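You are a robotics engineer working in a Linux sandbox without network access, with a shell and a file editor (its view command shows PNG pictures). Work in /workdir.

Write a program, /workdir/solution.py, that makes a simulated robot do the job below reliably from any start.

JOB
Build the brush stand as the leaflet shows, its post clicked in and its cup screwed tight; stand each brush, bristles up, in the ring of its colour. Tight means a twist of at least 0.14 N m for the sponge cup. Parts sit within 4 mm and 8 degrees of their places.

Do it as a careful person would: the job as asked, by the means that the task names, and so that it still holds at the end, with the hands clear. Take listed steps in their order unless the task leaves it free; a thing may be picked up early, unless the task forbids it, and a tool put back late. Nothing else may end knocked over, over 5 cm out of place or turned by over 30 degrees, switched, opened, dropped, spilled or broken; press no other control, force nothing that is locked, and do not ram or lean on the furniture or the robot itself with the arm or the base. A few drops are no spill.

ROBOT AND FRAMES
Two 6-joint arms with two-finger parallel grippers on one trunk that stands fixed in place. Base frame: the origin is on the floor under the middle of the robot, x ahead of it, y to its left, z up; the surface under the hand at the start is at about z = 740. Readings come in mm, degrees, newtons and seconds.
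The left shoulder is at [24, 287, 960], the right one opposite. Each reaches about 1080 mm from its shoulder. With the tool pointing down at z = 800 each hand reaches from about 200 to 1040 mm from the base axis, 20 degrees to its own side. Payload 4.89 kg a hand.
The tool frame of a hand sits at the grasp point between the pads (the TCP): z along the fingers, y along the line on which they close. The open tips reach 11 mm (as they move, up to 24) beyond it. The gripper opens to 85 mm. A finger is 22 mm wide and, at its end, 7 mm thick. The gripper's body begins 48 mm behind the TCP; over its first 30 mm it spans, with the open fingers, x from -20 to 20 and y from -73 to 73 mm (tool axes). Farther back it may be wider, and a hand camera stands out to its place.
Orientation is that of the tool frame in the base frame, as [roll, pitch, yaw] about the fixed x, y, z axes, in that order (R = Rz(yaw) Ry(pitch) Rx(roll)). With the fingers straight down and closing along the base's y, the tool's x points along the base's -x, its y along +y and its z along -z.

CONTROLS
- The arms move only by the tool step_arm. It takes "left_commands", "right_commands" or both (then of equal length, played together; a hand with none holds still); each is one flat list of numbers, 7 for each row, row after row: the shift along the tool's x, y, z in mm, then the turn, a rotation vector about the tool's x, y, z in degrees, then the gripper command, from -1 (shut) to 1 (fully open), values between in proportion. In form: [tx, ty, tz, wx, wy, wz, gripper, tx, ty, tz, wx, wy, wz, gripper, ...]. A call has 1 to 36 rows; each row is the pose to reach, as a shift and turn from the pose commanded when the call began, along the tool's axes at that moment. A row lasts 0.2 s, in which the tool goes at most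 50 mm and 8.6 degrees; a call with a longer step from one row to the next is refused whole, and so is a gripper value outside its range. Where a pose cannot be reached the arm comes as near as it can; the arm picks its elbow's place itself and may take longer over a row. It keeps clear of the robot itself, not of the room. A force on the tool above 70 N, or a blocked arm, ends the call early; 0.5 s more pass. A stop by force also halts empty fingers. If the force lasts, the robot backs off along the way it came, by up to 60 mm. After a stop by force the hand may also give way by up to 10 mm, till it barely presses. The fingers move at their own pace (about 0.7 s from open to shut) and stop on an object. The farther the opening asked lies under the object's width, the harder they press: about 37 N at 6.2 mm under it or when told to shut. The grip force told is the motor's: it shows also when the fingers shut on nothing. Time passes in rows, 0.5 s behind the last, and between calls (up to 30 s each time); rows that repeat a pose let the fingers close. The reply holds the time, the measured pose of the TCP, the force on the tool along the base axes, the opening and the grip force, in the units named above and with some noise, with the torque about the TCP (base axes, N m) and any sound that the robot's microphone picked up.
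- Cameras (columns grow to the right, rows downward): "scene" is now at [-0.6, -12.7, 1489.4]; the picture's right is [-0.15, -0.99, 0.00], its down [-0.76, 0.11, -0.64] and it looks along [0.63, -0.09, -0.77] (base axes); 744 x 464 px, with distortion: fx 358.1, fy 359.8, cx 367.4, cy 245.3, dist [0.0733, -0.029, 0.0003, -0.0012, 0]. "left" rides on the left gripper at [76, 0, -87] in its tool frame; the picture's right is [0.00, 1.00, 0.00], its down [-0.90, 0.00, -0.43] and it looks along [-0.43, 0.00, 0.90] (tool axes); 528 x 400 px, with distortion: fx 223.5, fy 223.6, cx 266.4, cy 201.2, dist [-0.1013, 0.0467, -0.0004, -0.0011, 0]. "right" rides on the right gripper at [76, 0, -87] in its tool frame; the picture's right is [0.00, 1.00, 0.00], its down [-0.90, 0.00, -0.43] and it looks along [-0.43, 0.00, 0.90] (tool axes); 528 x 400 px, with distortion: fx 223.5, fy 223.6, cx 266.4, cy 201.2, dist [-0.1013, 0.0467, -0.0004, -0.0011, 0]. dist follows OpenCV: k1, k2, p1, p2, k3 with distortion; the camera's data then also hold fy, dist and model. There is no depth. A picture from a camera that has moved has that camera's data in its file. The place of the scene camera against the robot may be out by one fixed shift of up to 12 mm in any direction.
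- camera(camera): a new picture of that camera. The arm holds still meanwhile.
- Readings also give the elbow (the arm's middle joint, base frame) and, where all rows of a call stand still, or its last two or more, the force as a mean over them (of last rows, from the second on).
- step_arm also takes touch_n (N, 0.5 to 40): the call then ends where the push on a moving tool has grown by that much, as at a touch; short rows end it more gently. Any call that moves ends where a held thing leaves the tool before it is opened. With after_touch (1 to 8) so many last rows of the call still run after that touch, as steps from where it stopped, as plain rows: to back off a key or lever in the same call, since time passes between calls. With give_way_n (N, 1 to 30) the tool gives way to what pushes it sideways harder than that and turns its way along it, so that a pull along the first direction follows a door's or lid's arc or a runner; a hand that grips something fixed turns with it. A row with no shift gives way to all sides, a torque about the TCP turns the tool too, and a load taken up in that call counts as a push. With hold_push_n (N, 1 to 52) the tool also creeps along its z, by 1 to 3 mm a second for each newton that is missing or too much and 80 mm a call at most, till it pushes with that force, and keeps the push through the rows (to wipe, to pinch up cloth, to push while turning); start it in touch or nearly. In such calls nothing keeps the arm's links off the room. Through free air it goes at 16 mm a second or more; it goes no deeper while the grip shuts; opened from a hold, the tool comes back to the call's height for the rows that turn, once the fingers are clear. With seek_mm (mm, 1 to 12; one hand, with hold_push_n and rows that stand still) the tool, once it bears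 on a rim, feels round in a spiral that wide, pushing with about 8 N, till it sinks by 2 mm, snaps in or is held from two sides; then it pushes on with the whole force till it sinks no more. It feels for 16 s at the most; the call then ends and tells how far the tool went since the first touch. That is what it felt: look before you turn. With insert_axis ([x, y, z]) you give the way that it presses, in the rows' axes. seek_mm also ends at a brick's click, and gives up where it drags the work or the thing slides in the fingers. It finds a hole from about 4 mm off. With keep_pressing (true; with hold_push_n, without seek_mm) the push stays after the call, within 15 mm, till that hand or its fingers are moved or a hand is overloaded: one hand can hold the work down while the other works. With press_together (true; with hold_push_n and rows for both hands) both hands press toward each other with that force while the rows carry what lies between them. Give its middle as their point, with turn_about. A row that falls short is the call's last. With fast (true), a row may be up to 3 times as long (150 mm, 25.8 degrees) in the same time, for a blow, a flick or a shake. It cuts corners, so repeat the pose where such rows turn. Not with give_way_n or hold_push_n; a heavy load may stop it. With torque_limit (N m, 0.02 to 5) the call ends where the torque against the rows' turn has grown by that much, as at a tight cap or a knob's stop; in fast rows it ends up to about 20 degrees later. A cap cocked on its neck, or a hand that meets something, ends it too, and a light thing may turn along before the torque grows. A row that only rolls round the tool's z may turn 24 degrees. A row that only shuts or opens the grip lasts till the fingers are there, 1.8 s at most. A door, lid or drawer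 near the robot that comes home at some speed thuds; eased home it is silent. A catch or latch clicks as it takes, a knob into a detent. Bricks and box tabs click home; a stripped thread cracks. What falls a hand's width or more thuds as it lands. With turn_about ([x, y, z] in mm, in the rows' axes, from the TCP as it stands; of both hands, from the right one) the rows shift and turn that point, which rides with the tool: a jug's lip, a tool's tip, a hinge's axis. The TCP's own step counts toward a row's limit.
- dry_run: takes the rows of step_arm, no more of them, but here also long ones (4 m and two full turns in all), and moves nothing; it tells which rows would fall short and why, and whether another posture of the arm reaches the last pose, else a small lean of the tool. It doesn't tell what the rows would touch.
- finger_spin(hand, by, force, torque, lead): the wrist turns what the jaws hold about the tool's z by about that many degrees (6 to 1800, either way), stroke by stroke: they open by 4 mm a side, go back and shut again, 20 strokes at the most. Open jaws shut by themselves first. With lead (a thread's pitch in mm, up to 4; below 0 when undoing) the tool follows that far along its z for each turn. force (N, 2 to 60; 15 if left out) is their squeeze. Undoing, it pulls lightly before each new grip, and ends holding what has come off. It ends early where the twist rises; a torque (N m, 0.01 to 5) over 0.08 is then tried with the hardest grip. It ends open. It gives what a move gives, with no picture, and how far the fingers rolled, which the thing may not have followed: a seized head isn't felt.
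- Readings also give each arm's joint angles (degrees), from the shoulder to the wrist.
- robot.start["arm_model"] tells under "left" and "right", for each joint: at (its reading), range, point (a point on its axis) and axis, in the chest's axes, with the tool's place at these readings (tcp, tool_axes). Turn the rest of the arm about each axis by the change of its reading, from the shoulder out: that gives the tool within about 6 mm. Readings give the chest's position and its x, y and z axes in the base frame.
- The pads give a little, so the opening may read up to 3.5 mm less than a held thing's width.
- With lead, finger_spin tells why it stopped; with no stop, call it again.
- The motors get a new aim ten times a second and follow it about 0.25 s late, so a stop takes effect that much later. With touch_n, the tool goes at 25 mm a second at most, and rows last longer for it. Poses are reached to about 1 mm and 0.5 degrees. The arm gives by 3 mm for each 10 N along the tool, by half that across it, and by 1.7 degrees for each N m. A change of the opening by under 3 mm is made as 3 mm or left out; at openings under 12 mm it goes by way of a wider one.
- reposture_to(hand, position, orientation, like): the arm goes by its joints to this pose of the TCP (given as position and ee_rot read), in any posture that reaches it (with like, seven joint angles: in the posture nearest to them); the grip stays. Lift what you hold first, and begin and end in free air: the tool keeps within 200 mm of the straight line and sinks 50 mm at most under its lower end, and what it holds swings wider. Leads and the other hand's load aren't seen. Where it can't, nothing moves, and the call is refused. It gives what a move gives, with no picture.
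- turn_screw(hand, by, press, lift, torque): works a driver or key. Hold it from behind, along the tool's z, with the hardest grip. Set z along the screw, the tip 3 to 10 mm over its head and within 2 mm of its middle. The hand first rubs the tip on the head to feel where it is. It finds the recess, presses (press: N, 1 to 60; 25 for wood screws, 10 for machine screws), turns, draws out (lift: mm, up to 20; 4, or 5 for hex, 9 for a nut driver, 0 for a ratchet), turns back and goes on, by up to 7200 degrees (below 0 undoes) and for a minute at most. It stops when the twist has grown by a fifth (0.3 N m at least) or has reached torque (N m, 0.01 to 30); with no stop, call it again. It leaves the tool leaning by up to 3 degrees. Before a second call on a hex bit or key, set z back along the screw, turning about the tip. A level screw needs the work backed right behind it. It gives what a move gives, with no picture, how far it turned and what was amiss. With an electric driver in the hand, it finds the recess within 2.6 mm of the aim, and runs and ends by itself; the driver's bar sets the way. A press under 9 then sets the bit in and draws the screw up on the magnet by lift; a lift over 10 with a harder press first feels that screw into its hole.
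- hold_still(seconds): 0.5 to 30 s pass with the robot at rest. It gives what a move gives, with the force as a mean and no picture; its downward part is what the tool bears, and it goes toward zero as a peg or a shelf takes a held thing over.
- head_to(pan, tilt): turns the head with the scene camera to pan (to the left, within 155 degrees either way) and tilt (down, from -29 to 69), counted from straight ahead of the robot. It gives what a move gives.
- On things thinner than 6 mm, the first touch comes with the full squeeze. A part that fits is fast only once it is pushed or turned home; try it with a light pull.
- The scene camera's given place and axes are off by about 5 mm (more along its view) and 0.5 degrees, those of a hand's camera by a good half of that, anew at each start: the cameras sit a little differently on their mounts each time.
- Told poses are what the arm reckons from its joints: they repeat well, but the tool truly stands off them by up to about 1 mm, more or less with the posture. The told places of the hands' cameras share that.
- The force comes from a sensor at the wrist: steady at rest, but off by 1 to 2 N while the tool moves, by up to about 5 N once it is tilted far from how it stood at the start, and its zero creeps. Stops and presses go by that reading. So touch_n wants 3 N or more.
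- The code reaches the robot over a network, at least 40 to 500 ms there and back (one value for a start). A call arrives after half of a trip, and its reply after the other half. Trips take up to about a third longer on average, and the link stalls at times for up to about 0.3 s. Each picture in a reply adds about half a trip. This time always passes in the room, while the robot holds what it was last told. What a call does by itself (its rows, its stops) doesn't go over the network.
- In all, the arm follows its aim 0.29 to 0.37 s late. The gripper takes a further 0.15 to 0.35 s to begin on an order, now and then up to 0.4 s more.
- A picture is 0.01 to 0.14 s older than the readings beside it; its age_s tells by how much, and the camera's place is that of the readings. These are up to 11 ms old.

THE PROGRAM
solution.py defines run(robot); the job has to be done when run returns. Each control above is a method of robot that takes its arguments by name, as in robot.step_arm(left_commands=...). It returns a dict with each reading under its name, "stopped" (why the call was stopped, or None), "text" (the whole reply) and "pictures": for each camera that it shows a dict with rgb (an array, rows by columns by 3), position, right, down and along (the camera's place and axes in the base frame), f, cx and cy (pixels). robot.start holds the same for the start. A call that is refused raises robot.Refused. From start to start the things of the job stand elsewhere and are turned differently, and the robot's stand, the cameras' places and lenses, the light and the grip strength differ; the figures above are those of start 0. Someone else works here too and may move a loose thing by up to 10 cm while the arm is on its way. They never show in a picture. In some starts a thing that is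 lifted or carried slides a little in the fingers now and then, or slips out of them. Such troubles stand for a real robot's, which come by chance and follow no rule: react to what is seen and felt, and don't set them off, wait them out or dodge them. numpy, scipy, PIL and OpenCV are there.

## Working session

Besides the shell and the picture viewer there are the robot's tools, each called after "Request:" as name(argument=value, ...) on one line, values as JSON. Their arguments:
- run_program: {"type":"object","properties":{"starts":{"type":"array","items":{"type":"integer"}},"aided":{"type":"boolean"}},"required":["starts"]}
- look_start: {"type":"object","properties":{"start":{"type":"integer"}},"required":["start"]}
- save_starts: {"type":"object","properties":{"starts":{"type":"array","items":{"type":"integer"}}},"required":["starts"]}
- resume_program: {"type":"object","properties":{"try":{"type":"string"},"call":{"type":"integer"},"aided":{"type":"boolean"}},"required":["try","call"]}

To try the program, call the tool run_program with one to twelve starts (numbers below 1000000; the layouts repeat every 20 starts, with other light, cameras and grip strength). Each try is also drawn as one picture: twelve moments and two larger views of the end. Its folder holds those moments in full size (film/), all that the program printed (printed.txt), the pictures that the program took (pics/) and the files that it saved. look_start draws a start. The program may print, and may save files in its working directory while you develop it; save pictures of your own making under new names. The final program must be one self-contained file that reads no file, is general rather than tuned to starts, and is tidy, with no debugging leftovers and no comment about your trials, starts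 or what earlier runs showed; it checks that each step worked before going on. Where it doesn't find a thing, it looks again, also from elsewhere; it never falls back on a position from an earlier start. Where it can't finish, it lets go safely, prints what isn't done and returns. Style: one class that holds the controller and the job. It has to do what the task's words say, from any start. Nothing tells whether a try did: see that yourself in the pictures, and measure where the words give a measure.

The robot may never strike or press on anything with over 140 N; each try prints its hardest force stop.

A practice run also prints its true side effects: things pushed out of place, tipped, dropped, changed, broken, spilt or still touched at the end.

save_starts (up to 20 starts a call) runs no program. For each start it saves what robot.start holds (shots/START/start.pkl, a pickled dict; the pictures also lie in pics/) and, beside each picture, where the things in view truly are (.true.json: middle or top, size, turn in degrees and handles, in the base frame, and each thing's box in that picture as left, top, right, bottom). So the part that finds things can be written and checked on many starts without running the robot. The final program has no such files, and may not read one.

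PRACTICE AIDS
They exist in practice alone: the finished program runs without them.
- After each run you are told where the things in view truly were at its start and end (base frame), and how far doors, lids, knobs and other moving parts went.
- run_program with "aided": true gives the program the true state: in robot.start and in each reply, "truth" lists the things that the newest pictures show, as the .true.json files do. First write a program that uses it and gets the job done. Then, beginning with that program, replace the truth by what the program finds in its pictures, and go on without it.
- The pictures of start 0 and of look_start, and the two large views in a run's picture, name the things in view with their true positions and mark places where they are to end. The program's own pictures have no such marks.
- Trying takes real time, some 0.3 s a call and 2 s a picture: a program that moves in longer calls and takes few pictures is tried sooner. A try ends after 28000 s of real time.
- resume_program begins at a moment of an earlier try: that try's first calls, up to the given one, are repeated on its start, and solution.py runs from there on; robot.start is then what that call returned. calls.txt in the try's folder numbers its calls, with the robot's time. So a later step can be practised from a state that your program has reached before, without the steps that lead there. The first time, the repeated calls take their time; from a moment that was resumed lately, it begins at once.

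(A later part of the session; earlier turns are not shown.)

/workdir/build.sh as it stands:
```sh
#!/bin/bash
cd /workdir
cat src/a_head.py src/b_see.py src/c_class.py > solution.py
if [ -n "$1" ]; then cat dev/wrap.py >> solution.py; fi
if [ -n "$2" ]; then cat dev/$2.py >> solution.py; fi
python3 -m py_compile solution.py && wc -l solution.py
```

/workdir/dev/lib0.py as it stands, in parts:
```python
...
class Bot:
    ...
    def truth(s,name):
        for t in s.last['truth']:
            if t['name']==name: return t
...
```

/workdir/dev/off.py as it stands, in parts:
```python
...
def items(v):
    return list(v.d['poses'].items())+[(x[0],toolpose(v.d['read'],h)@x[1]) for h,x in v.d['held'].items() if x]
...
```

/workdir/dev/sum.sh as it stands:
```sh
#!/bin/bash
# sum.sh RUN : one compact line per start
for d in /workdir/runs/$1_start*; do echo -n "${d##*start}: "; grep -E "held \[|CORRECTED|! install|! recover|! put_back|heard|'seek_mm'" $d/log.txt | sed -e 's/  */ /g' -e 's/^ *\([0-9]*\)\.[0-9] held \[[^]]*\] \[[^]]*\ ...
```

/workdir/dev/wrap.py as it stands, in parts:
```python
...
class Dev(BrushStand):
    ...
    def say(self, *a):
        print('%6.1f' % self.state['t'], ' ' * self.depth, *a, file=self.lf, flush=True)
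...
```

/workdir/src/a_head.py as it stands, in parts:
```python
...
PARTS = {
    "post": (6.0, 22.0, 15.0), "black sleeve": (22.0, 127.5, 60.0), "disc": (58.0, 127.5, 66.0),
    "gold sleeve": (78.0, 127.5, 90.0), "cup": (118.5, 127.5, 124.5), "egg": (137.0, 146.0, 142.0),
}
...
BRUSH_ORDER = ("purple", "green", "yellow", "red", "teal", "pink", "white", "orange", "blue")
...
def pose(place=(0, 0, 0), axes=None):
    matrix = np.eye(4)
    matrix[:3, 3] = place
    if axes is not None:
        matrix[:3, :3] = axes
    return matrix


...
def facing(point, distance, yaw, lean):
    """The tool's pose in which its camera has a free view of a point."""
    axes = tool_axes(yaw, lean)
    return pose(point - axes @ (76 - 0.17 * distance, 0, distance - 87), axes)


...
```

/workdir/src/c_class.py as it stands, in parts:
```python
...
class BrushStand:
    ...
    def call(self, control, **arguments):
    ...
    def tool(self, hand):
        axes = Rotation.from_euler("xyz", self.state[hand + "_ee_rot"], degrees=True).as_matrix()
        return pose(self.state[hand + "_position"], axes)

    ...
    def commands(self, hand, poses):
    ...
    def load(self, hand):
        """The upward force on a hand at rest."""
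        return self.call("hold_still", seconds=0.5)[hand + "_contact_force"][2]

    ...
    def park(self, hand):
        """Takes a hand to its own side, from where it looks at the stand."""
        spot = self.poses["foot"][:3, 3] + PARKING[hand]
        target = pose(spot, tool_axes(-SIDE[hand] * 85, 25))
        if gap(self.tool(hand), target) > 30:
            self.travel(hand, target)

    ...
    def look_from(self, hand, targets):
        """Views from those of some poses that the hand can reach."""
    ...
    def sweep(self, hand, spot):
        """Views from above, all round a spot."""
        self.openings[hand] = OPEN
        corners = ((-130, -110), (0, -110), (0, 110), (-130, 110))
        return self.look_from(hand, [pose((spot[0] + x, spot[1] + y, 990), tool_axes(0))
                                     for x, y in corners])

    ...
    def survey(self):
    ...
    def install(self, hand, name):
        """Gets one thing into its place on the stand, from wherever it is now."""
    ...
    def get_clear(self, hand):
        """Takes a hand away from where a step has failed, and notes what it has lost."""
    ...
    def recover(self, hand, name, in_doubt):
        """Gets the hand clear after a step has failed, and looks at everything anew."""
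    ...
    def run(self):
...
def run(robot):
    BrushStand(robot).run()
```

Request:
run_program(starts=[127,128,132,133,134,135,136,137,138,139], aided=true)

```text
start 127: the program ran to its end; ended at 872 s after 565 calls; force stops 0; side effects: none; picture: runs/023_start127/film.png
truly, at the start (base frame, mm): black sleeve middle [486.0, 382.0, 774.0], turned -45.0 degrees; guide disc middle [674.0, 319.0, 766.0], turned -81.0 degrees; gold sleeve middle [578.0, 233.0, 776.0], turned -81.0 degrees; blending egg middle [520.0, 224.0, 783.0], turned -81.0 degrees; pink powder brush middle [693.0, -213.0, 832.0], turned -104.0 degrees; teal crease brush middle [561.0, -119.0, 820.0], turned -104.0 degrees; red blush brush middle [634.0, -137.0, 828.0], turned -104.0 degrees; yellow shadow brush middle [533.0, -236.0, 818.0], turned -104.0 degrees; purple buffing brush middle [606.0, -254.0, 826.0], turned -104.0 degrees; green brow brush middle [620.0, -196.0, 816.0], turned -104.0 degrees; blue contour brush middle [679.0, -272.0, 828.0], turned -104.0 degrees; orange smudge brush middle [547.0, -178.0, 816.0], turned -104.0 degrees; white highlight brush middle [707.0, -155.0, 830.0], turned -104.0 degrees; gold post middle [558.0, 380.0, 805.0], turned -81.0 degrees; sponge cup middle [488.0, 315.0, 769.0], turned 125.0 degrees; parts board middle [623.0, 311.0, 748.0], turned -81.0 degrees
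truly, at the end (base frame, mm): guide disc middle [625.0, 51.0, 808.0], turned -90.0 degrees; gold sleeve middle [621.0, 51.0, 838.0], turned -96.0 degrees; blending egg middle [622.0, 51.0, 905.0], turned -83.0 degrees; pink powder brush middle [565.0, 71.0, 832.0], turned -45.0 degrees; teal crease brush middle [591.0, 103.0, 820.0], turned -88.0 degrees; red blush brush middle [632.0, 110.0, 828.0], turned -27.0 degrees; yellow shadow brush middle [668.0, 89.0, 818.0], turned -162.0 degrees; purple buffing brush middle [681.0, 51.0, 826.0], turned -59.0 degrees; green brow brush middle [668.0, 12.0, 816.0], turned -44.0 degrees; blue contour brush middle [632.0, -8.0, 828.0], turned -11.0 degrees; orange smudge brush middle [591.0, -1.0, 816.0], turned -14.0 degrees; white highlight brush middle [565.0, 31.0, 830.0], turned -14.0 degrees; sponge cup middle [621.0, 51.0, 872.0], turned 93.0 degrees; brush block middle [620.0, -196.0, 758.0], turned -104.0 degrees; parts board middle [623.0, 311.0, 748.0], turned -81.0 degrees
The stand is built and every brush stands in its ring.
real 518 cpu 55

start 128: the program ran to its end; ended at 1129 s after 609 calls; force stops 0; side effects: none; picture: runs/023_start128/film.png
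truly, at the start (base frame, mm): black sleeve middle [505.0, 274.0, 753.0], turned 90.0 degrees; guide disc middle [741.0, 230.0, 766.0], turned 93.0 degrees; gold sleeve middle [546.0, 186.0, 776.0], turned 101.0 degrees; blending egg middle [565.0, 340.0, 783.0], turned 167.0 degrees; pink powder brush middle [745.0, -249.0, 832.0], turned -91.0 degrees; teal crease brush middle [595.0, -188.0, 820.0], turned -91.0 degrees; red blush brush middle [670.0, -188.0, 828.0], turned -91.0 degrees; yellow shadow brush middle [594.0, -308.0, 818.0], turned -91.0 degrees; purple buffing brush middle [669.0, -308.0, 826.0], turned -91.0 degrees; green brow brush middle [670.0, -248.0, 816.0], turned -91.0 degrees; blue contour brush middle [744.0, -309.0, 828.0], turned -91.0 degrees; orange smudge brush middle [595.0, -248.0, 816.0], turned -91.0 degrees; white highlight brush middle [745.0, -189.0, 830.0], turned -91.0 degrees; gold post middle [625.0, 341.0, 805.0], turned -92.0 degrees; sponge cup middle [603.0, 239.0, 769.0], turned -11.0 degrees; brush block middle [669.0, -249.0, 758.0], turned -91.0 degrees
truly, at the end (base frame, mm): guide disc middle [672.0, -4.0, 808.0], turned -90.0 degrees; gold sleeve middle [667.0, -4.0, 838.0], turned 86.0 degrees; blending egg middle [667.0, -4.0, 905.0], turned 137.0 degrees; pink powder brush middle [611.0, 16.0, 832.0], turned -46.0 degrees; teal crease brush middle [637.0, 49.0, 820.0], turned -90.0 degrees; red blush brush middle [677.0, 56.0, 828.0], turned -60.0 degrees; yellow shadow brush middle [713.0, 36.0, 818.0], turned -151.0 degrees; purple buffing brush middle [727.0, -4.0, 826.0], turned -60.0 degrees; green brow brush middle [713.0, -42.0, 816.0], turned -46.0 degrees; blue contour brush middle [678.0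, -63.0, 828.0], turned 0.0 degrees; orange smudge brush middle [637.0, -56.0, 816.0], turned 15.0 degrees; white highlight brush middle [611.0, -24.0, 830.0], turned 0.0 degrees; sponge cup middle [667.0, -3.0, 872.0], turned -39.0 degrees; brush block middle [669.0, -249.0, 758.0], turned -91.0 degrees; parts board middle [674.0, 261.0, 748.0], turned -92.0 degrees
The stand is built and every brush stands in its ring.
real 597 cpu 57

start 132: the program ran to its end; ended at 1031 s after 673 calls; force stops 0; side effects: none; picture: runs/023_start132/film.png
truly, at the start (base frame, mm): black sleeve middle [457.0, 255.0, 774.0], turned -85.0 degrees; guide disc middle [628.0, 184.0, 766.0], turned -90.0 degrees; gold sleeve middle [519.0, 114.0, 776.0], turned -90.0 degrees; blending egg middle [461.0, 115.0, 783.0], turned -90.0 degrees; pink powder brush middle [616.0, -292.0, 832.0], turned -93.0 degrees; teal crease brush middle [470.0, -224.0, 820.0], turned -93.0 degrees; red blush brush middle [545.0, -228.0, 828.0], turned -93.0 degrees; yellow shadow brush middle [463.0, -344.0, 818.0], turned -93.0 degrees; purple buffing brush middle [538.0, -348.0, 826.0], turned -93.0 degrees; green brow brush middle [541.0, -288.0, 816.0], turned -93.0 degrees; blue contour brush middle [613.0, -352.0, 828.0], turned -93.0 degrees; orange smudge brush middle [466.0, -284.0, 816.0], turned -93.0 degrees; white highlight brush middle [619.0, -232.0, 830.0], turned -93.0 degrees; gold post middle [524.0, 262.0, 805.0], turned -90.0 degrees; sponge cup middle [493.0, 180.0, 769.0], turned -90.0 degrees; brush block middle [541.0, -288.0, 758.0], turned -93.0 degrees
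truly, at the end (base frame, mm): guide disc middle [575.0, -50.0, 808.0], turned -89.0 degrees; gold sleeve middle [571.0, -50.0, 838.0], turned -100.0 degrees; blending egg middle [571.0, -49.0, 904.0], turned -107.0 degrees; pink powder brush middle [514.0, -30.0, 832.0], turned -77.0 degrees; teal crease brush middle [540.0, 3.0, 820.0], turned -79.0 degrees; red blush brush middle [580.0, 9.0, 828.0], turned -47.0 degrees; yellow shadow brush middle [617.0, -11.0, 818.0], turned 148.0 degrees; purple buffing brush middle [631.0, -50.0, 826.0], turned -48.0 degrees; green brow brush middle [617.0, -88.0, 816.0], turned -56.0 degrees; blue contour brush middle [583.0, -110.0, 828.0], turned 1.0 degrees; orange smudge brush middle [541.0, -103.0, 816.0], turned 19.0 degrees; white highlight brush middle [515.0, -71.0, 830.0], turned -2.0 degrees; sponge cup middle [571.0, -50.0, 872.0], turned 79.0 degrees; brush block middle [541.0, -288.0, 758.0], turned -93.0 degrees; parts board middle [576.0, 184.0, 748.0], turned -90.0 degrees
Trouble: the black sleeve is not where it was.
Trouble: the disc left the fingers.
The stand is built and every brush stands in its ring.
real 590 cpu 69

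start 133: the program ran to its end; ended at 921 s after 548 calls; force stops 0; side effects: none; picture: runs/023_start133/film.png
truly, at the start (base frame, mm): black sleeve middle [483.0, 326.0, 754.0], turned 32.0 degrees; guide disc middle [678.0, 173.0, 766.0], turned -95.0 degrees; gold sleeve middle [564.0, 112.0, 776.0], turned -95.0 degrees; blending egg middle [506.0, 117.0, 783.0], turned -95.0 degrees; pink powder brush middle [668.0, -282.0, 832.0], turned -83.0 degrees; teal crease brush middle [512.0, -240.0, 820.0], turned -83.0 degrees; red blush brush middle [586.0, -232.0, 828.0], turned -83.0 degrees; yellow shadow brush middle [526.0, -360.0, 818.0], turned -83.0 degrees; purple buffing brush middle [600.0, -351.0, 826.0], turned -83.0 degrees; green brow brush middle [593.0, -291.0, 816.0], turned -83.0 degrees; blue contour brush middle [675.0, -342.0, 828.0], turned -83.0 degrees; orange smudge brush middle [519.0, -300.0, 816.0], turned -83.0 degrees; white highlight brush middle [661.0, -223.0, 830.0], turned -83.0 degrees; gold post middle [580.0, 259.0, 805.0], turned -95.0 degrees; sponge cup middle [543.0, 179.0, 769.0], turned -95.0 degrees; brush block middle [593.0, -291.0, 758.0], turned -83.0 degrees
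truly, at the end (base frame, mm): guide disc middle [626.0, -51.0, 808.0], turned -90.0 degrees; gold sleeve middle [622.0, -51.0, 838.0], turned -95.0 degrees; blending egg middle [621.0, -51.0, 905.0], turned -110.0 degrees; pink powder brush middle [565.0, -30.0, 832.0], turned -38.0 degrees; teal crease brush middle [592.0, 2.0, 820.0], turned -85.0 degrees; red blush brush middle [633.0, 9.0, 828.0], turned -32.0 degrees; yellow shadow brush middle [668.0, -12.0, 818.0], turned 171.0 degrees; purple buffing brush middle [683.0, -51.0, 826.0], turned -55.0 degrees; green brow brush middle [669.0, -90.0, 816.0], turned -38.0 degrees; blue contour brush middle [632.0, -110.0, 828.0], turned 4.0 degrees; orange smudge brush middle [592.0, -103.0, 816.0], turned 14.0 degrees; white highlight brush middle [566.0, -70.0, 830.0], turned 5.0 degrees; sponge cup middle [622.0, -50.0, 872.0], turned -135.0 degrees; brush block middle [593.0, -291.0, 758.0], turned -83.0 degrees; parts board middle [626.0, 177.0, 748.0], turned -95.0 degrees
The stand is built and every brush stands in its ring.
real 565 cpu 56

start 134: the program ran to its end; ended at 989 s after 574 calls; force stops 0; side effects: none; picture: runs/023_start134/film.png
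truly, at the start (base frame, mm): black sleeve middle [374.0, 385.0, 774.0], turned 72.0 degrees; guide disc middle [526.0, 283.0, 766.0], turned -102.0 degrees; gold sleeve middle [405.0, 237.0, 776.0], turned -102.0 degrees; blending egg middle [348.0, 248.0, 783.0], turned -102.0 degrees; pink powder brush middle [554.0, -193.0, 832.0], turned -93.0 degrees; teal crease brush middle [407.0, -125.0, 820.0], turned -93.0 degrees; red blush brush middle [482.0, -129.0, 828.0], turned -93.0 degrees; yellow shadow brush middle [402.0, -245.0, 818.0], turned -93.0 degrees; purple buffing brush middle [476.0, -249.0, 826.0], turned -93.0 degrees; green brow brush middle [479.0, -189.0, 816.0], turned -93.0 degrees; blue contour brush middle [551.0, -252.0, 828.0], turned -93.0 degrees; orange smudge brush middle [404.0, -185.0, 816.0], turned -93.0 degrees; white highlight brush middle [557.0, -133.0, 830.0], turned -93.0 degrees; gold post middle [439.0, 381.0, 805.0], turned -102.0 degrees; sponge cup middle [393.0, 305.0, 769.0], turned -102.0 degrees; brush block middle [479.0, -189.0, 758.0], turned -93.0 degrees
truly, at the end (base frame, mm): guide disc middle [473.0, 50.0, 808.0], turned -89.0 degrees; gold sleeve middle [469.0, 50.0, 838.0], turned -101.0 degrees; blending egg middle [468.0, 51.0, 904.0], turned -116.0 degrees; pink powder brush middle [413.0, 70.0, 832.0], turned -61.0 degrees; teal crease brush middle [438.0, 102.0, 820.0], turned -77.0 degrees; red blush brush middle [478.0, 110.0, 828.0], turned -31.0 degrees; yellow shadow brush middle [514.0, 90.0, 818.0], turned 102.0 degrees; purple buffing brush middle [530.0, 52.0, 826.0], turned -47.0 degrees; green brow brush middle [516.0, 12.0, 816.0], turned 14.0 degrees; blue contour brush middle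 [481.0, -9.0, 828.0], turned -1.0 degrees; orange smudge brush middle [441.0, -3.0, 816.0], turned 15.0 degrees; white highlight brush middle [413.0, 29.0, 830.0], turned -16.0 degrees; sponge cup middle [469.0, 50.0, 872.0], turned 80.0 degrees; brush block middle [479.0, -189.0, 758.0], turned -93.0 degrees; parts board middle [475.0, 294.0, 748.0], turned -102.0 degrees
The stand is built and every brush stands in its ring.
real 570 cpu 55

start 135: the program ran to its end; ended at 1025 s after 770 calls; force stops 0; side effects: none; picture: runs/023_start135/film.png
truly, at the start (base frame, mm): black sleeve middle [493.0, 282.0, 774.0], turned 111.0 degrees; guide disc middle [637.0, 208.0, 766.0], turned -87.0 degrees; gold sleeve middle [532.0, 133.0, 776.0], turned -87.0 degrees; blending egg middle [409.0, 137.0, 761.0], turned -79.0 degrees; pink powder brush middle [623.0, -277.0, 832.0], turned -88.0 degrees; teal crease brush middle [472.0, -221.0, 820.0], turned -88.0 degrees; red blush brush middle [547.0, -219.0, 828.0], turned -88.0 degrees; yellow shadow brush middle [475.0, -341.0, 818.0], turned -88.0 degrees; purple buffing brush middle [550.0, -339.0, 826.0], turned -88.0 degrees; green brow brush middle [548.0, -279.0, 816.0], turned -88.0 degrees; blue contour brush middle [625.0, -337.0, 828.0], turned -88.0 degrees; orange smudge brush middle [473.0, -281.0, 816.0], turned -88.0 degrees; white highlight brush middle [622.0, -217.0, 830.0], turned -88.0 degrees; gold post middle [528.0, 281.0, 805.0], turned -87.0 degrees; sponge cup middle [458.0, 202.0, 769.0], turned 93.0 degrees; parts board middle [585.0, 206.0, 748.0], turned -87.0 degrees
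truly, at the end (base frame, mm): guide disc middle [576.0, -49.0, 808.0], turned -90.0 degrees; gold sleeve middle [572.0, -49.0, 838.0], turned -104.0 degrees; blending egg middle [571.0, -50.0, 906.0], turned 72.0 degrees; pink powder brush middle [623.0, -277.0, 832.0], turned -88.0 degrees; teal crease brush middle [472.0, -221.0, 820.0], turned -88.0 degrees; red blush brush middle [547.0, -219.0, 828.0], turned -88.0 degrees; yellow shadow brush middle [475.0, -341.0, 818.0], turned -88.0 degrees; purple buffing brush middle [631.0, -49.0, 826.0], turned -59.0 degrees; green brow brush middle [614.0, -154.0, 746.0], turned -76.0 degrees; blue contour brush middle [625.0, -337.0, 828.0], turned -88.0 degrees; orange smudge brush middle [473.0, -281.0, 816.0], turned -88.0 degrees; white highlight brush middle [622.0, -217.0, 830.0], turned -89.0 degrees; sponge cup middle [571.0, -50.0, 872.0], turned 69.0 degrees; brush block middle [548.0, -279.0, 758.0], turned -88.0 degrees; parts board middle [585.0, 206.0, 748.0], turned -87.0 degrees
Trouble: the green left the fingers.
Trouble: there is no free way to take the green.
Trouble: there is no free way to take the green.
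Trouble: there is no free way to take the green.
Trouble: there is no free way to take the green.
Trouble: there is no free way to take the green.
Stopped: the green could not be put in its place.
Not in place: green, yellow, red, teal, pink, white, orange, blue.
real 585 cpu 84

start 136: the program ran to its end; ended at 914 s after 558 calls; force stops 0; side effects: none; picture: runs/023_start136/film.png
truly, at the start (base frame, mm): black sleeve middle [455.0, 187.0, 774.0], turned 174.0 degrees; guide disc middle [628.0, 121.0, 766.0], turned -86.0 degrees; gold sleeve middle [525.0, 43.0, 776.0], turned -86.0 degrees; blending egg middle [467.0, 39.0, 783.0], turned -86.0 degrees; pink powder brush middle [638.0, -392.0, 832.0], turned -94.0 degrees; teal crease brush middle [493.0, -321.0, 820.0], turned -94.0 degrees; red blush brush middle [568.0, -327.0, 828.0], turned -94.0 degrees; yellow shadow brush middle [484.0, -441.0, 818.0], turned -94.0 degrees; purple buffing brush middle [559.0, -446.0, 826.0], turned -94.0 degrees; green brow brush middle [563.0, -387.0, 816.0], turned -94.0 degrees; blue contour brush middle [633.0, -452.0, 828.0], turned -94.0 degrees; orange smudge brush middle [488.0, -381.0, 816.0], turned -94.0 degrees; white highlight brush middle [642.0, -332.0, 830.0], turned -94.0 degrees; gold post middle [518.0, 191.0, 805.0], turned -86.0 degrees; sponge cup middle [494.0, 106.0, 769.0], turned -86.0 degrees; brush block middle [563.0, -387.0, 758.0], turned -94.0 degrees
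truly, at the end (base frame, mm): guide disc middle [576.0, -150.0, 808.0], turned -91.0 degrees; gold sleeve middle [572.0, -150.0, 838.0], turned -100.0 degrees; blending egg middle [572.0, -151.0, 905.0], turned -87.0 degrees; pink powder brush middle [516.0, -128.0, 832.0], turned -80.0 degrees; teal crease brush middle [543.0, -97.0, 820.0], turned -81.0 degrees; red blush brush middle [583.0, -91.0, 828.0], turned -49.0 degrees; yellow shadow brush middle [619.0, -112.0, 818.0], turned 159.0 degrees; purple buffing brush middle [632.0, -150.0, 826.0], turned -51.0 degrees; green brow brush middle [618.0, -189.0, 816.0], turned 10.0 degrees; blue contour brush middle [582.0, -208.0, 828.0], turned 10.0 degrees; orange smudge brush middle [542.0, -201.0, 816.0], turned 40.0 degrees; white highlight brush middle [515.0, -169.0, 830.0], turned -5.0 degrees; sponge cup middle [572.0, -150.0, 872.0], turned 155.0 degrees; brush block middle [563.0, -387.0, 758.0], turned -94.0 degrees; parts board middle [576.0, 117.0, 748.0], turned -86.0 degrees
The stand is built and every brush stands in its ring.
real 536 cpu 53

start 137: the program ran to its end; ended at 958 s after 611 calls; force stops 0; side effects: none; picture: runs/023_start137/film.png
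truly, at the start (base frame, mm): black sleeve middle [416.0, 207.0, 774.0], turned 176.0 degrees; guide disc middle [528.0, 290.0, 766.0], turned -90.0 degrees; gold sleeve middle [406.0, 272.0, 776.0], turned -67.0 degrees; blending egg middle [295.0, 208.0, 758.0], turned 75.0 degrees; pink powder brush middle [553.0, -171.0, 832.0], turned -85.0 degrees; teal crease brush middle [398.0, -123.0, 820.0], turned -85.0 degrees; red blush brush middle [473.0, -117.0, 828.0], turned -85.0 degrees; yellow shadow brush middle [408.0, -243.0, 818.0], turned -85.0 degrees; purple buffing brush middle [483.0, -237.0, 826.0], turned -85.0 degrees; green brow brush middle [478.0, -177.0, 816.0], turned -85.0 degrees; blue contour brush middle [558.0, -231.0, 828.0], turned -85.0 degrees; orange smudge brush middle [403.0, -183.0, 816.0], turned -85.0 degrees; white highlight brush middle [548.0, -111.0, 830.0], turned -85.0 degrees; gold post middle [423.0, 368.0, 805.0], turned -90.0 degrees; sponge cup middle [342.0, 388.0, 769.0], turned 108.0 degrees; brush block middle [478.0, -177.0, 758.0], turned -85.0 degrees
truly, at the end (base frame, mm): guide disc middle [476.0, 49.0, 808.0], turned -90.0 degrees; gold sleeve middle [471.0, 49.0, 838.0], turned -97.0 degrees; blending egg middle [473.0, 49.0, 905.0], turned -42.0 degrees; pink powder brush middle [415.0, 70.0, 832.0], turned -26.0 degrees; teal crease brush middle [442.0, 101.0, 820.0], turned -88.0 degrees; red blush brush middle [482.0, 108.0, 828.0], turned 170.0 degrees; yellow shadow brush middle [518.0, 87.0, 818.0], turned 125.0 degrees; purple buffing brush middle [533.0, 50.0, 826.0], turned -57.0 degrees; green brow brush middle [518.0, 12.0, 816.0], turned -25.0 degrees; blue contour brush middle [483.0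, -10.0, 828.0], turned 4.0 degrees; orange smudge brush middle [441.0, -3.0, 816.0], turned 16.0 degrees; white highlight brush middle [415.0, 30.0, 830.0], turned -11.0 degrees; sponge cup middle [472.0, 50.0, 872.0], turned 69.0 degrees; brush block middle [478.0, -177.0, 758.0], turned -85.0 degrees; parts board middle [476.0, 290.0, 748.0], turned -90.0 degrees
The stand is built and every brush stands in its ring.
real 558 cpu 62

start 138: the program ran to its end; ended at 1128 s after 607 calls; force stops 0; side effects: none; picture: runs/023_start138/film.png
truly, at the start (base frame, mm): black sleeve middle [447.0, 302.0, 774.0], turned 88.0 degrees; guide disc middle [633.0, 228.0, 766.0], turned -85.0 degrees; gold sleeve middle [530.0, 149.0, 776.0], turned -85.0 degrees; blending egg middle [463.0, 151.0, 783.0], turned -167.0 degrees; pink powder brush middle [646.0, -304.0, 832.0], turned -99.0 degrees; teal crease brush middle [507.0, -222.0, 820.0], turned -99.0 degrees; red blush brush middle [581.0, -234.0, 828.0], turned -99.0 degrees; yellow shadow brush middle [488.0, -341.0, 818.0], turned -99.0 degrees; purple buffing brush middle [563.0, -352.0, 826.0], turned -99.0 degrees; green brow brush middle [572.0, -293.0, 816.0], turned -99.0 degrees; blue contour brush middle [637.0, -364.0, 828.0], turned -99.0 degrees; orange smudge brush middle [497.0, -282.0, 816.0], turned -99.0 degrees; white highlight brush middle [655.0, -245.0, 830.0], turned -99.0 degrees; gold post middle [521.0, 296.0, 805.0], turned -85.0 degrees; sponge cup middle [464.0, 233.0, 769.0], turned -25.0 degrees; brush block middle [571.0, -293.0, 758.0], turned -99.0 degrees
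truly, at the end (base frame, mm): guide disc middle [577.0, -50.0, 808.0], turned -90.0 degrees; gold sleeve middle [573.0, -50.0, 838.0], turned -101.0 degrees; blending egg middle [573.0, -49.0, 905.0], turned 179.0 degrees; pink powder brush middle [516.0, -30.0, 832.0], turned -38.0 degrees; teal crease brush middle [542.0, 2.0, 820.0], turned -90.0 degrees; red blush brush middle [584.0, 9.0, 828.0], turned 171.0 degrees; yellow shadow brush middle [619.0, -12.0, 818.0], turned 143.0 degrees; purple buffing brush middle [633.0, -50.0, 826.0], turned -55.0 degrees; green brow brush middle [618.0, -89.0, 816.0], turned -39.0 degrees; blue contour brush middle [582.0, -110.0, 828.0], turned 5.0 degrees; orange smudge brush middle [543.0, -103.0, 816.0], turned 12.0 degrees; white highlight brush middle [517.0, -71.0, 830.0], turned -11.0 degrees; sponge cup middle [572.0, -50.0, 872.0], turned -20.0 degrees; brush block middle [571.0, -293.0, 758.0], turned -99.0 degrees; parts board middle [581.0, 223.0, 748.0], turned -85.0 degrees
Trouble: the egg is not where it was.
The stand is built and every brush stands in its ring.
real 582 cpu 60

start 139: the program ran to its end; ended at 1050 s after 550 calls; force stops 0; side effects: none; picture: runs/023_start139/film.png
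truly, at the start (base frame, mm): black sleeve middle [466.0, 280.0, 774.0], turned -164.0 degrees; guide disc middle [640.0, 186.0, 766.0], turned -92.0 degrees; gold sleeve middle [529.0, 119.0, 776.0], turned -92.0 degrees; blending egg middle [471.0, 121.0, 783.0], turned -92.0 degrees; pink powder brush middle [638.0, -285.0, 832.0], turned -87.0 degrees; teal crease brush middle [485.0, -233.0, 820.0], turned -87.0 degrees; red blush brush middle [560.0, -229.0, 828.0], turned -87.0 degrees; yellow shadow brush middle [491.0, -353.0, 818.0], turned -87.0 degrees; purple buffing brush middle [566.0, -349.0, 826.0], turned -87.0 degrees; green brow brush middle [563.0, -289.0, 816.0], turned -87.0 degrees; blue contour brush middle [641.0, -345.0, 828.0], turned -87.0 degrees; orange smudge brush middle [488.0, -293.0, 816.0], turned -87.0 degrees; white highlight brush middle [635.0, -225.0, 830.0], turned -87.0 degrees; gold post middle [537.0, 267.0, 805.0], turned -92.0 degrees; sponge cup middle [449.0, 185.0, 769.0], turned -36.0 degrees; parts board middle [588.0, 188.0, 748.0], turned -92.0 degrees
truly, at the end (base frame, mm): guide disc middle [576.0, -50.0, 808.0], turned -90.0 degrees; gold sleeve middle [572.0, -50.0, 838.0], turned -106.0 degrees; blending egg middle [572.0, -50.0, 904.0], turned -107.0 degrees; pink powder brush middle [516.0, -30.0, 832.0], turned -42.0 degrees; teal crease brush middle [542.0, 2.0, 820.0], turned -88.0 degrees; red blush brush middle [582.0, 9.0, 828.0], turned -41.0 degrees; yellow shadow brush middle [618.0, -12.0, 818.0], turned 152.0 degrees; purple buffing brush middle [633.0, -49.0, 826.0], turned -58.0 degrees; green brow brush middle [618.0, -89.0, 816.0], turned -43.0 degrees; blue contour brush middle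 [583.0, -110.0, 828.0], turned 2.0 degrees; orange smudge brush middle [542.0, -103.0, 816.0], turned 32.0 degrees; white highlight brush middle [516.0, -70.0, 830.0], turned 2.0 degrees; sponge cup middle [572.0, -50.0, 872.0], turned 174.0 degrees; brush block middle [563.0, -290.0, 758.0], turned -87.0 degrees; parts board middle [588.0, 188.0, 748.0], turned -92.0 degrees
The stand is built and every brush stands in its ring.
real 572 cpu 55
```

```bash
cd /workdir; dev/sum.sh 023 | cut -c1-700; grep -n -B14 -A3 "green left the fingers" runs/023_start135/log.txt | head -40 | cut -c1-210; grep -n -E "pin_down|find_brushes|< find |'purple'|sightings" runs/023_start135/log.txt | tail -32 | cut -c1-200 | head -16
```

```text
127: 
128:  118.2 SEEK; 237.2 CORRECTED black sleeve [-0. 0. -6.] turn 0.0 was err [-0.4 -0.6 7.3] t 180; 279.9 SEEK;
132:  129.6 ('the black sleeve is not where it was'); 263.8 ('the disc left the fingers');
133:  172.4 SEEK; 236.6 SEEK;
134:  517.0 CORRECTED egg [-0. 0. -2.5] turn 0.0 was err [0.3 0.2 1.1] t 0;
135:  539.3 ('the green left the fingers'); 630.5 ('there is no free way to take the green'); 725.5 ('there is no free way to take the green'); 819.3 ('there is no free way to take the green'); 915.8 ('there is no free way to take the green');1009.8 ('there is no free way to take the green');
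136: yellow(-0.2 2.3 1.1);
137:  531.6 CORRECTED egg [-0. 0. 2.5] turn 0.0 was err [-0.3 1. -2.1] t 3;
138:  517.7 ('the egg is not where it was');
139:  255.2 SEEK;
604- 524.8     . step r [ 535.6 -324.1  956.4] [74.8 35.   0.3] F [-0.2 -0.6 -0.2] g 34.7 0.1   
605- 526.4     . step r [ 535.9 -324.1  896.4] [74.9 35.   0.4] F [-0.1 -0.7 -0.1] g 34.7 0.2   
606- 526.4     * view 65 right
607- 529.1     . step r [ 542.2 -305.4  867.5] [74.9 35.   0.3] F [-0.3 -1.   0.2] g 34.7 0.0 {'touch_n': 5}  
608- 529.1     * view 66 right
609- 531.6     . step r [ 546.5 -288.1  843.1] [74.9 35.   0.4] F [-0.2 -1.   0.2] g 34.7 0.0 {'touch_n': 5}  
610- 531.6     * view 67 right
611- 533.5     . step r [ 546.6 -288.2  843.1] [74.9 35.   0.3] F [-0.2 -1.3  0.3] g 12.1 39.4   
612- 533.5    < take  cpu 2.0
613- 535.5    . step r [ 546.7 -288.3  859.2] [74.9 35.   0.4] F [-0.1 -0.9 -0.3] g 12.1 40.0 {'touch_n': 6}  
614- 535.5   < fetch  cpu 2.0
615- 535.5   > insert right green
616- 537.8    . step r [ 546.2 -288.6 1026.5] [74.9 35.   0.4] F [ 0.1 -1.  -0.4] g 12.1 39.7   
617- 539.3    . step r [ 587.1 -184.3 1025.8] [99.2 34.9  0.2] F [ 0.5 -1.5  0. ] g 0.0 31.7  stopped in row 5 (right hand): the held thing left the tool; the commanded pose is now the measured one 
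618: 539.3   ! insert RuntimeError('the green left the fingers')
619: 539.3  ! install RuntimeError('the green left the fingers')
620- 539.3  > recover right green False
621- 540.8   . step r [ 587.  -184.3 1086.1] [99.2 34.9  0.1] F [ 0.2 -1.4 -0.6] g 0.0 32.6   
622- 543.3   . step r [ 542.6 -450.7 1085.9] [85.2 24.9 -0.2] F [ 0.4 -0.9 -0.1] g 0.0 31.9   
852: 752.1   > find_brushes right
864: 764.8   < find_brushes  cpu 0.7 block [ 547.6 -279.7  758. ] yaw 1.8 tilt 0.0 | err [-0.4 -0.7  0. ] yaw 2.0 tilt 0
875: 777.8    > sightings green
889: 799.0     > pin_down green
890: 799.0      > sightings green
892: 799.0     < pin_down True cpu 2.7 green [ 615.1 -154.9  745. ] yaw 14.1 tilt 89.1 | err [ 1.1 -0.9 -1. ] yaw 14.0 tilt 89
894: 799.0   < find True cpu 5.0 green [ 615.1 -154.9  745. ] yaw 14.1 tilt 89.1 | err [ 1.1 -0.9 -1. ] yaw 14.0 tilt 89
910: 819.3     > pin_down green
911: 819.3      > sightings green
913: 819.3     < pin_down True cpu 2.6 green [ 615.2 -154.8  745.1] yaw 14.1 tilt 89.0 | err [ 1.2 -0.8 -0.9] yaw 14.0 tilt 89
939: 839.3    > locate disc ['foot', 'post', 'black sleeve', 'gold sleeve', 'cup', 'egg', 'purple']
955: 847.0   > find_brushes right
967: 859.8   < find_brushes  cpu 0.6 block [ 547.4 -279.7  758. ] yaw 1.8 tilt 0.0 | err [-0.6 -0.7  0. ] yaw 2.0 tilt 0
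979: 874.0    > sightings green
993: 895.3     > pin_down green
994: 895.3      > sightings green
```

View /workdir/runs/023_start135/film.png

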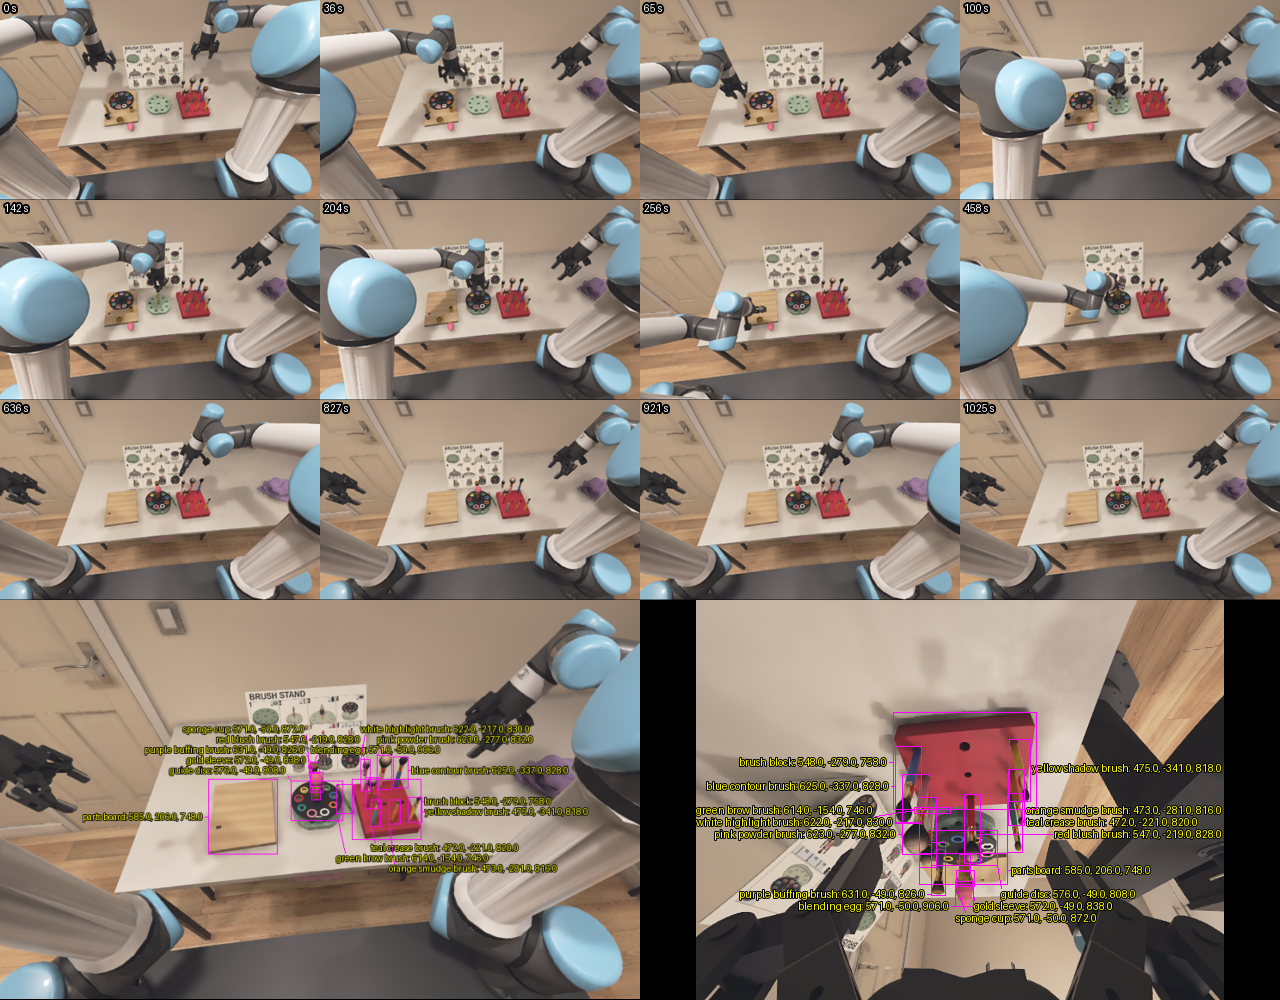

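```bash
cd /workdir && grep -n -B8 -A1 "disc left the fingers" runs/023_start132/log.txt | head -12 | cut -c1-190; grep -n -E "pin_down" runs/023_start132/log.txt | cut -c1-190; grep -h -B4 -A1 SEEK /dev/null; grep -B5 -A3 "'seek_mm'" runs/023_start139/log.txt | cut -c1-230; python3 - <<'EOF'
import pickle,glob
d=pickle.load(open(sorted(glob.glob('/workdir/runs/023_start135/v/*.pkl'))[-1],'rb'))
print([v for k,v in d['truth'].items() if 'green' in k or 'purple' in k])
EOF
```

```text
345- 258.3     > measure disc
346- 258.3     < measure True cpu 0.2 disc [628.3 184.7 766. ] yaw -0.4 tilt 0.0 | err [0.3 0.7 0. ] yaw 0.0 tilt 0
347- 260.4     . step l [624.2 184.9 787.8] [-30.5  -0.1   0.2] F [-0.3 -0.1  0.2] g 31.7 21.7   
348- 260.4    < take  cpu 1.5
349- 262.4    . step l [624.1 184.9 803.7] [-30.5  -0.1   0.2] F [-0.3 -0.5 -2.3] g 31.7 21.7 {'touch_n': 6}  
350- 262.4   < fetch  cpu 3.5
351- 262.4   > insert left disc
352- 263.8    . step l [623.2 185.1 914.8] [-30.5  -0.    0.3] F [-0.2  0.  -0.3] g 0.0 18.0  stopped in row 4 (left hand): the held thing left the tool; the commanded pose is now the measur
353: 263.8   ! insert RuntimeError('the disc left the fingers')
354: 263.8  ! install RuntimeError('the disc left the fingers')
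355- 263.8  > recover left disc False
88:  60.4     > pin_down post
91:  60.4     < pin_down True cpu 1.9 post [524.  263.4 804.5] yaw -0.2 tilt 0.0 | err [-0.   1.4 -0.5] yaw 0.0 tilt 0
166: 120.7     > pin_down black sleeve
169: 120.7     < pin_down True cpu 0.6 black sleeve [456.7 255.5 774. ] yaw -0.4 tilt 0.0 | err [-0.3  0.5  0. ] yaw 5.0 tilt 0
252: 188.2     > pin_down black sleeve
255: 188.2     < pin_down True cpu 0.9 black sleeve [502.6 229.3 774. ] yaw 0.0 tilt 0.0 | err [-0.4  1.3  0. ] yaw 12.0 tilt 0
324: 243.6     > pin_down disc
327: 243.6     < pin_down True cpu 1.8 disc [628.4 184.8 766. ] yaw -0.3 tilt 0.0 | err [0.4 0.8 0. ] yaw 0.0 tilt 0
415: 317.2     > pin_down disc
418: 317.2     < pin_down True cpu 1.5 disc [626.3 184.5 766. ] yaw 3.3 tilt 0.0 | err [0.3 0.5 0. ] yaw 3.0 tilt 0
488: 370.6     > pin_down gold sleeve
491: 370.6     < pin_down True cpu 0.7 gold sleeve [518.9 115.5 776. ] yaw 0.1 tilt 0.0 | err [-0.1  1.5  0. ] yaw 0.0 tilt 0
562: 415.3     > pin_down cup
565: 415.3     < pin_down True cpu 0.7 cup [493.6 180.5 769.5] yaw -0.6 tilt 0.0 | err [0.6 0.5 0.5] yaw 0.0 tilt 0
647: 589.2     > pin_down egg
650: 589.2     < pin_down True cpu 1.5 egg [461.1 116.  783. ] yaw -0.4 tilt 0.0 | err [0.1 1.  0. ] yaw 0.0 tilt 0
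 239.4    . step l [572.5 -50.2 919.3] [-15.1  -0.4   0. ] F [-0.2  0.4 -1.3] g 31.6 26.1   
 243.2    . step l [572.3 -50.3 906.9] [-15.1  -0.4   0. ] F [-0.4  0.3 -1.1] g 31.6 25.3 {'touch_n': 3}  
 246.0    . step l [572.2 -50.1 875.4] [-15.1  -0.4   0. ] F [-0.5  0.6  0.3] g 31.6 26.2 {'touch_n': 4} stopped in row 9 (left hand): TOUCH 
 247.7    . step l [572.2 -50.  875.3] [-15.1  -0.4   0. ] F [-0.5  0.4  0.7] g 31.6 26.0 {'touch_n': 6} stopped in row 4 (left hand): TOUCH 
 249.3    . step l [572.1 -49.9 875.2] [-15.1  -0.4   0. ] F [-0.5  0.3  0.5] g 31.6 26.4 {'touch_n': 6} stopped in row 4 (left hand): TOUCH 
 255.2    . step l [571.9 -49.9 829.5] [-15.1  -0.3   0. ] F [0.  0.3 1.6] g 31.6 25.6 {'hold_push_n': 8, 'seek_mm': 4} stopped in row 3 (left hand): it sank and bears again, or is held from two sides; the commanded pose is now th
 255.2        ["left joints allow a turn about the tool's z of: [190.0, -150.0]", 'the left tool went since the first touch: [-0.5, 0.3, -45.6]', 'stopped in row 3 (left hand): it sank and bears again, or is held from two sides; t
 256.6    . hold l [571.8 -49.9 829.5] [-15.1  -0.3   0. ] F [0.4 0.1 0.7] g 31.6 25.9 {'seconds': 0.5}  
 258.0    . step l [571.9 -49.9 829.5] [-15.1  -0.3   0. ] F [0.  0.2 1.1] g 31.6 25.6 {'touch_n': 4} stopped in row 3 (left hand): TOUCH 
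[{'name': 'purple buffing brush', 'centre': [631.0, -49.0, 826.0], 'size': [25.0, 27.0, 159.0], 'yaw': -59.0, 'tilt': 0, 'foot_top_z': [746.0, 905.0]}, {'name': 'green brow brush', 'centre': [614.0, -154.0, 746.0], 'size': [11.0, 11.0, 139.0], 'yaw': -76.0, 'tilt': 89, 'foot_top_z': [739.0, 752.0]}]
```

```bash
cd /workdir && cat > dev/e12.py <<'EOF'
# drop experiment: DROPS brushes are let go in mid carry
RECOVER = False
NDROP = 4
def _experiment(job):
    rng = np.random.default_rng(int(job.robot.start['pictures']['scene']['rgb'].sum()) % 100000)
    drops = {n: int(rng.integers(2, 17)) for n in rng.choice(BRUSH_ORDER, NDROP, replace=False)}
    st = SimpleNamespace(rows=0)
    play0, persist0 = job.play, job.persist
    def play(hand, poses, **o):
        held = job.held[hand]
        if held and held.name in drops and job.tag.startswith('insert'):
            k = drops[held.name] - st.rows; st.rows += len(poses)
            if k < len(poses) or o:
                k = max(0, min(k, len(poses) - 1)); drops.pop(held.name); st.rows = 0
                rows = job.commands(hand, poses + [poses[-1]] * 3)
                for i in range(k, len(poses) + 3): rows[hand + '_commands'][7 * i + 6] = -0.2
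                job.call('step_arm', **rows); job.aims[hand] = job.tool(hand)
                job.say('DROP', held.name, 'tip at', (poses[k] @ held.frame)[:3, 3])
                st.at = (poses[k] @ held.frame)[:3, 3]
                return play0(hand, [job.aims[hand]] * 2)
        return play0(hand, poses, **o)
    job.play = play
    def persist(hand, name):
        if RECOVER or name not in drops: return persist0(hand, name)
        try: job.install(hand, name)
        except RuntimeError as e:
            if name in drops:
                job.say('other trouble', e); drops.pop(name); job.recover(hand, name, False); return persist0(hand, name)
            job.get_clear(hand); n0 = job.n + 1
            job.sweep(hand, st.at)
            key = [k for k in job.truth if k.startswith(name + ' ')][0]; t, when = job.truth[key]
            c = np.array(t['centre'])
            job.look_from(hand, [facing(c, 260, yaw, 25) for yaw in (-60, 0, 60)])
            t, when = job.truth[key]
            job.say('LANDED', name, n0, job.n, t, 'age %.0f' % (job.state['t'] - when))
            print(name, 'from', (st.at - job.poses['foot'][:3, 3]).round(), 'to', (np.array(t['centre']) - job.poses['foot'][:3, 3]).round(), 'tilt', t['tilt'])
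            job.done.append(name); job.poses[name] = pose()
    job.persist = persist
    if RECOVER: return job.run()
    job.survey()
    for hand, names in (("left", PARTS), ("right", BRUSH_ORDER)):
        for name in names: job.persist(hand, name)
        job.park(hand)
EOF
./build.sh dev e12
```

```text
1697 solution.py
```

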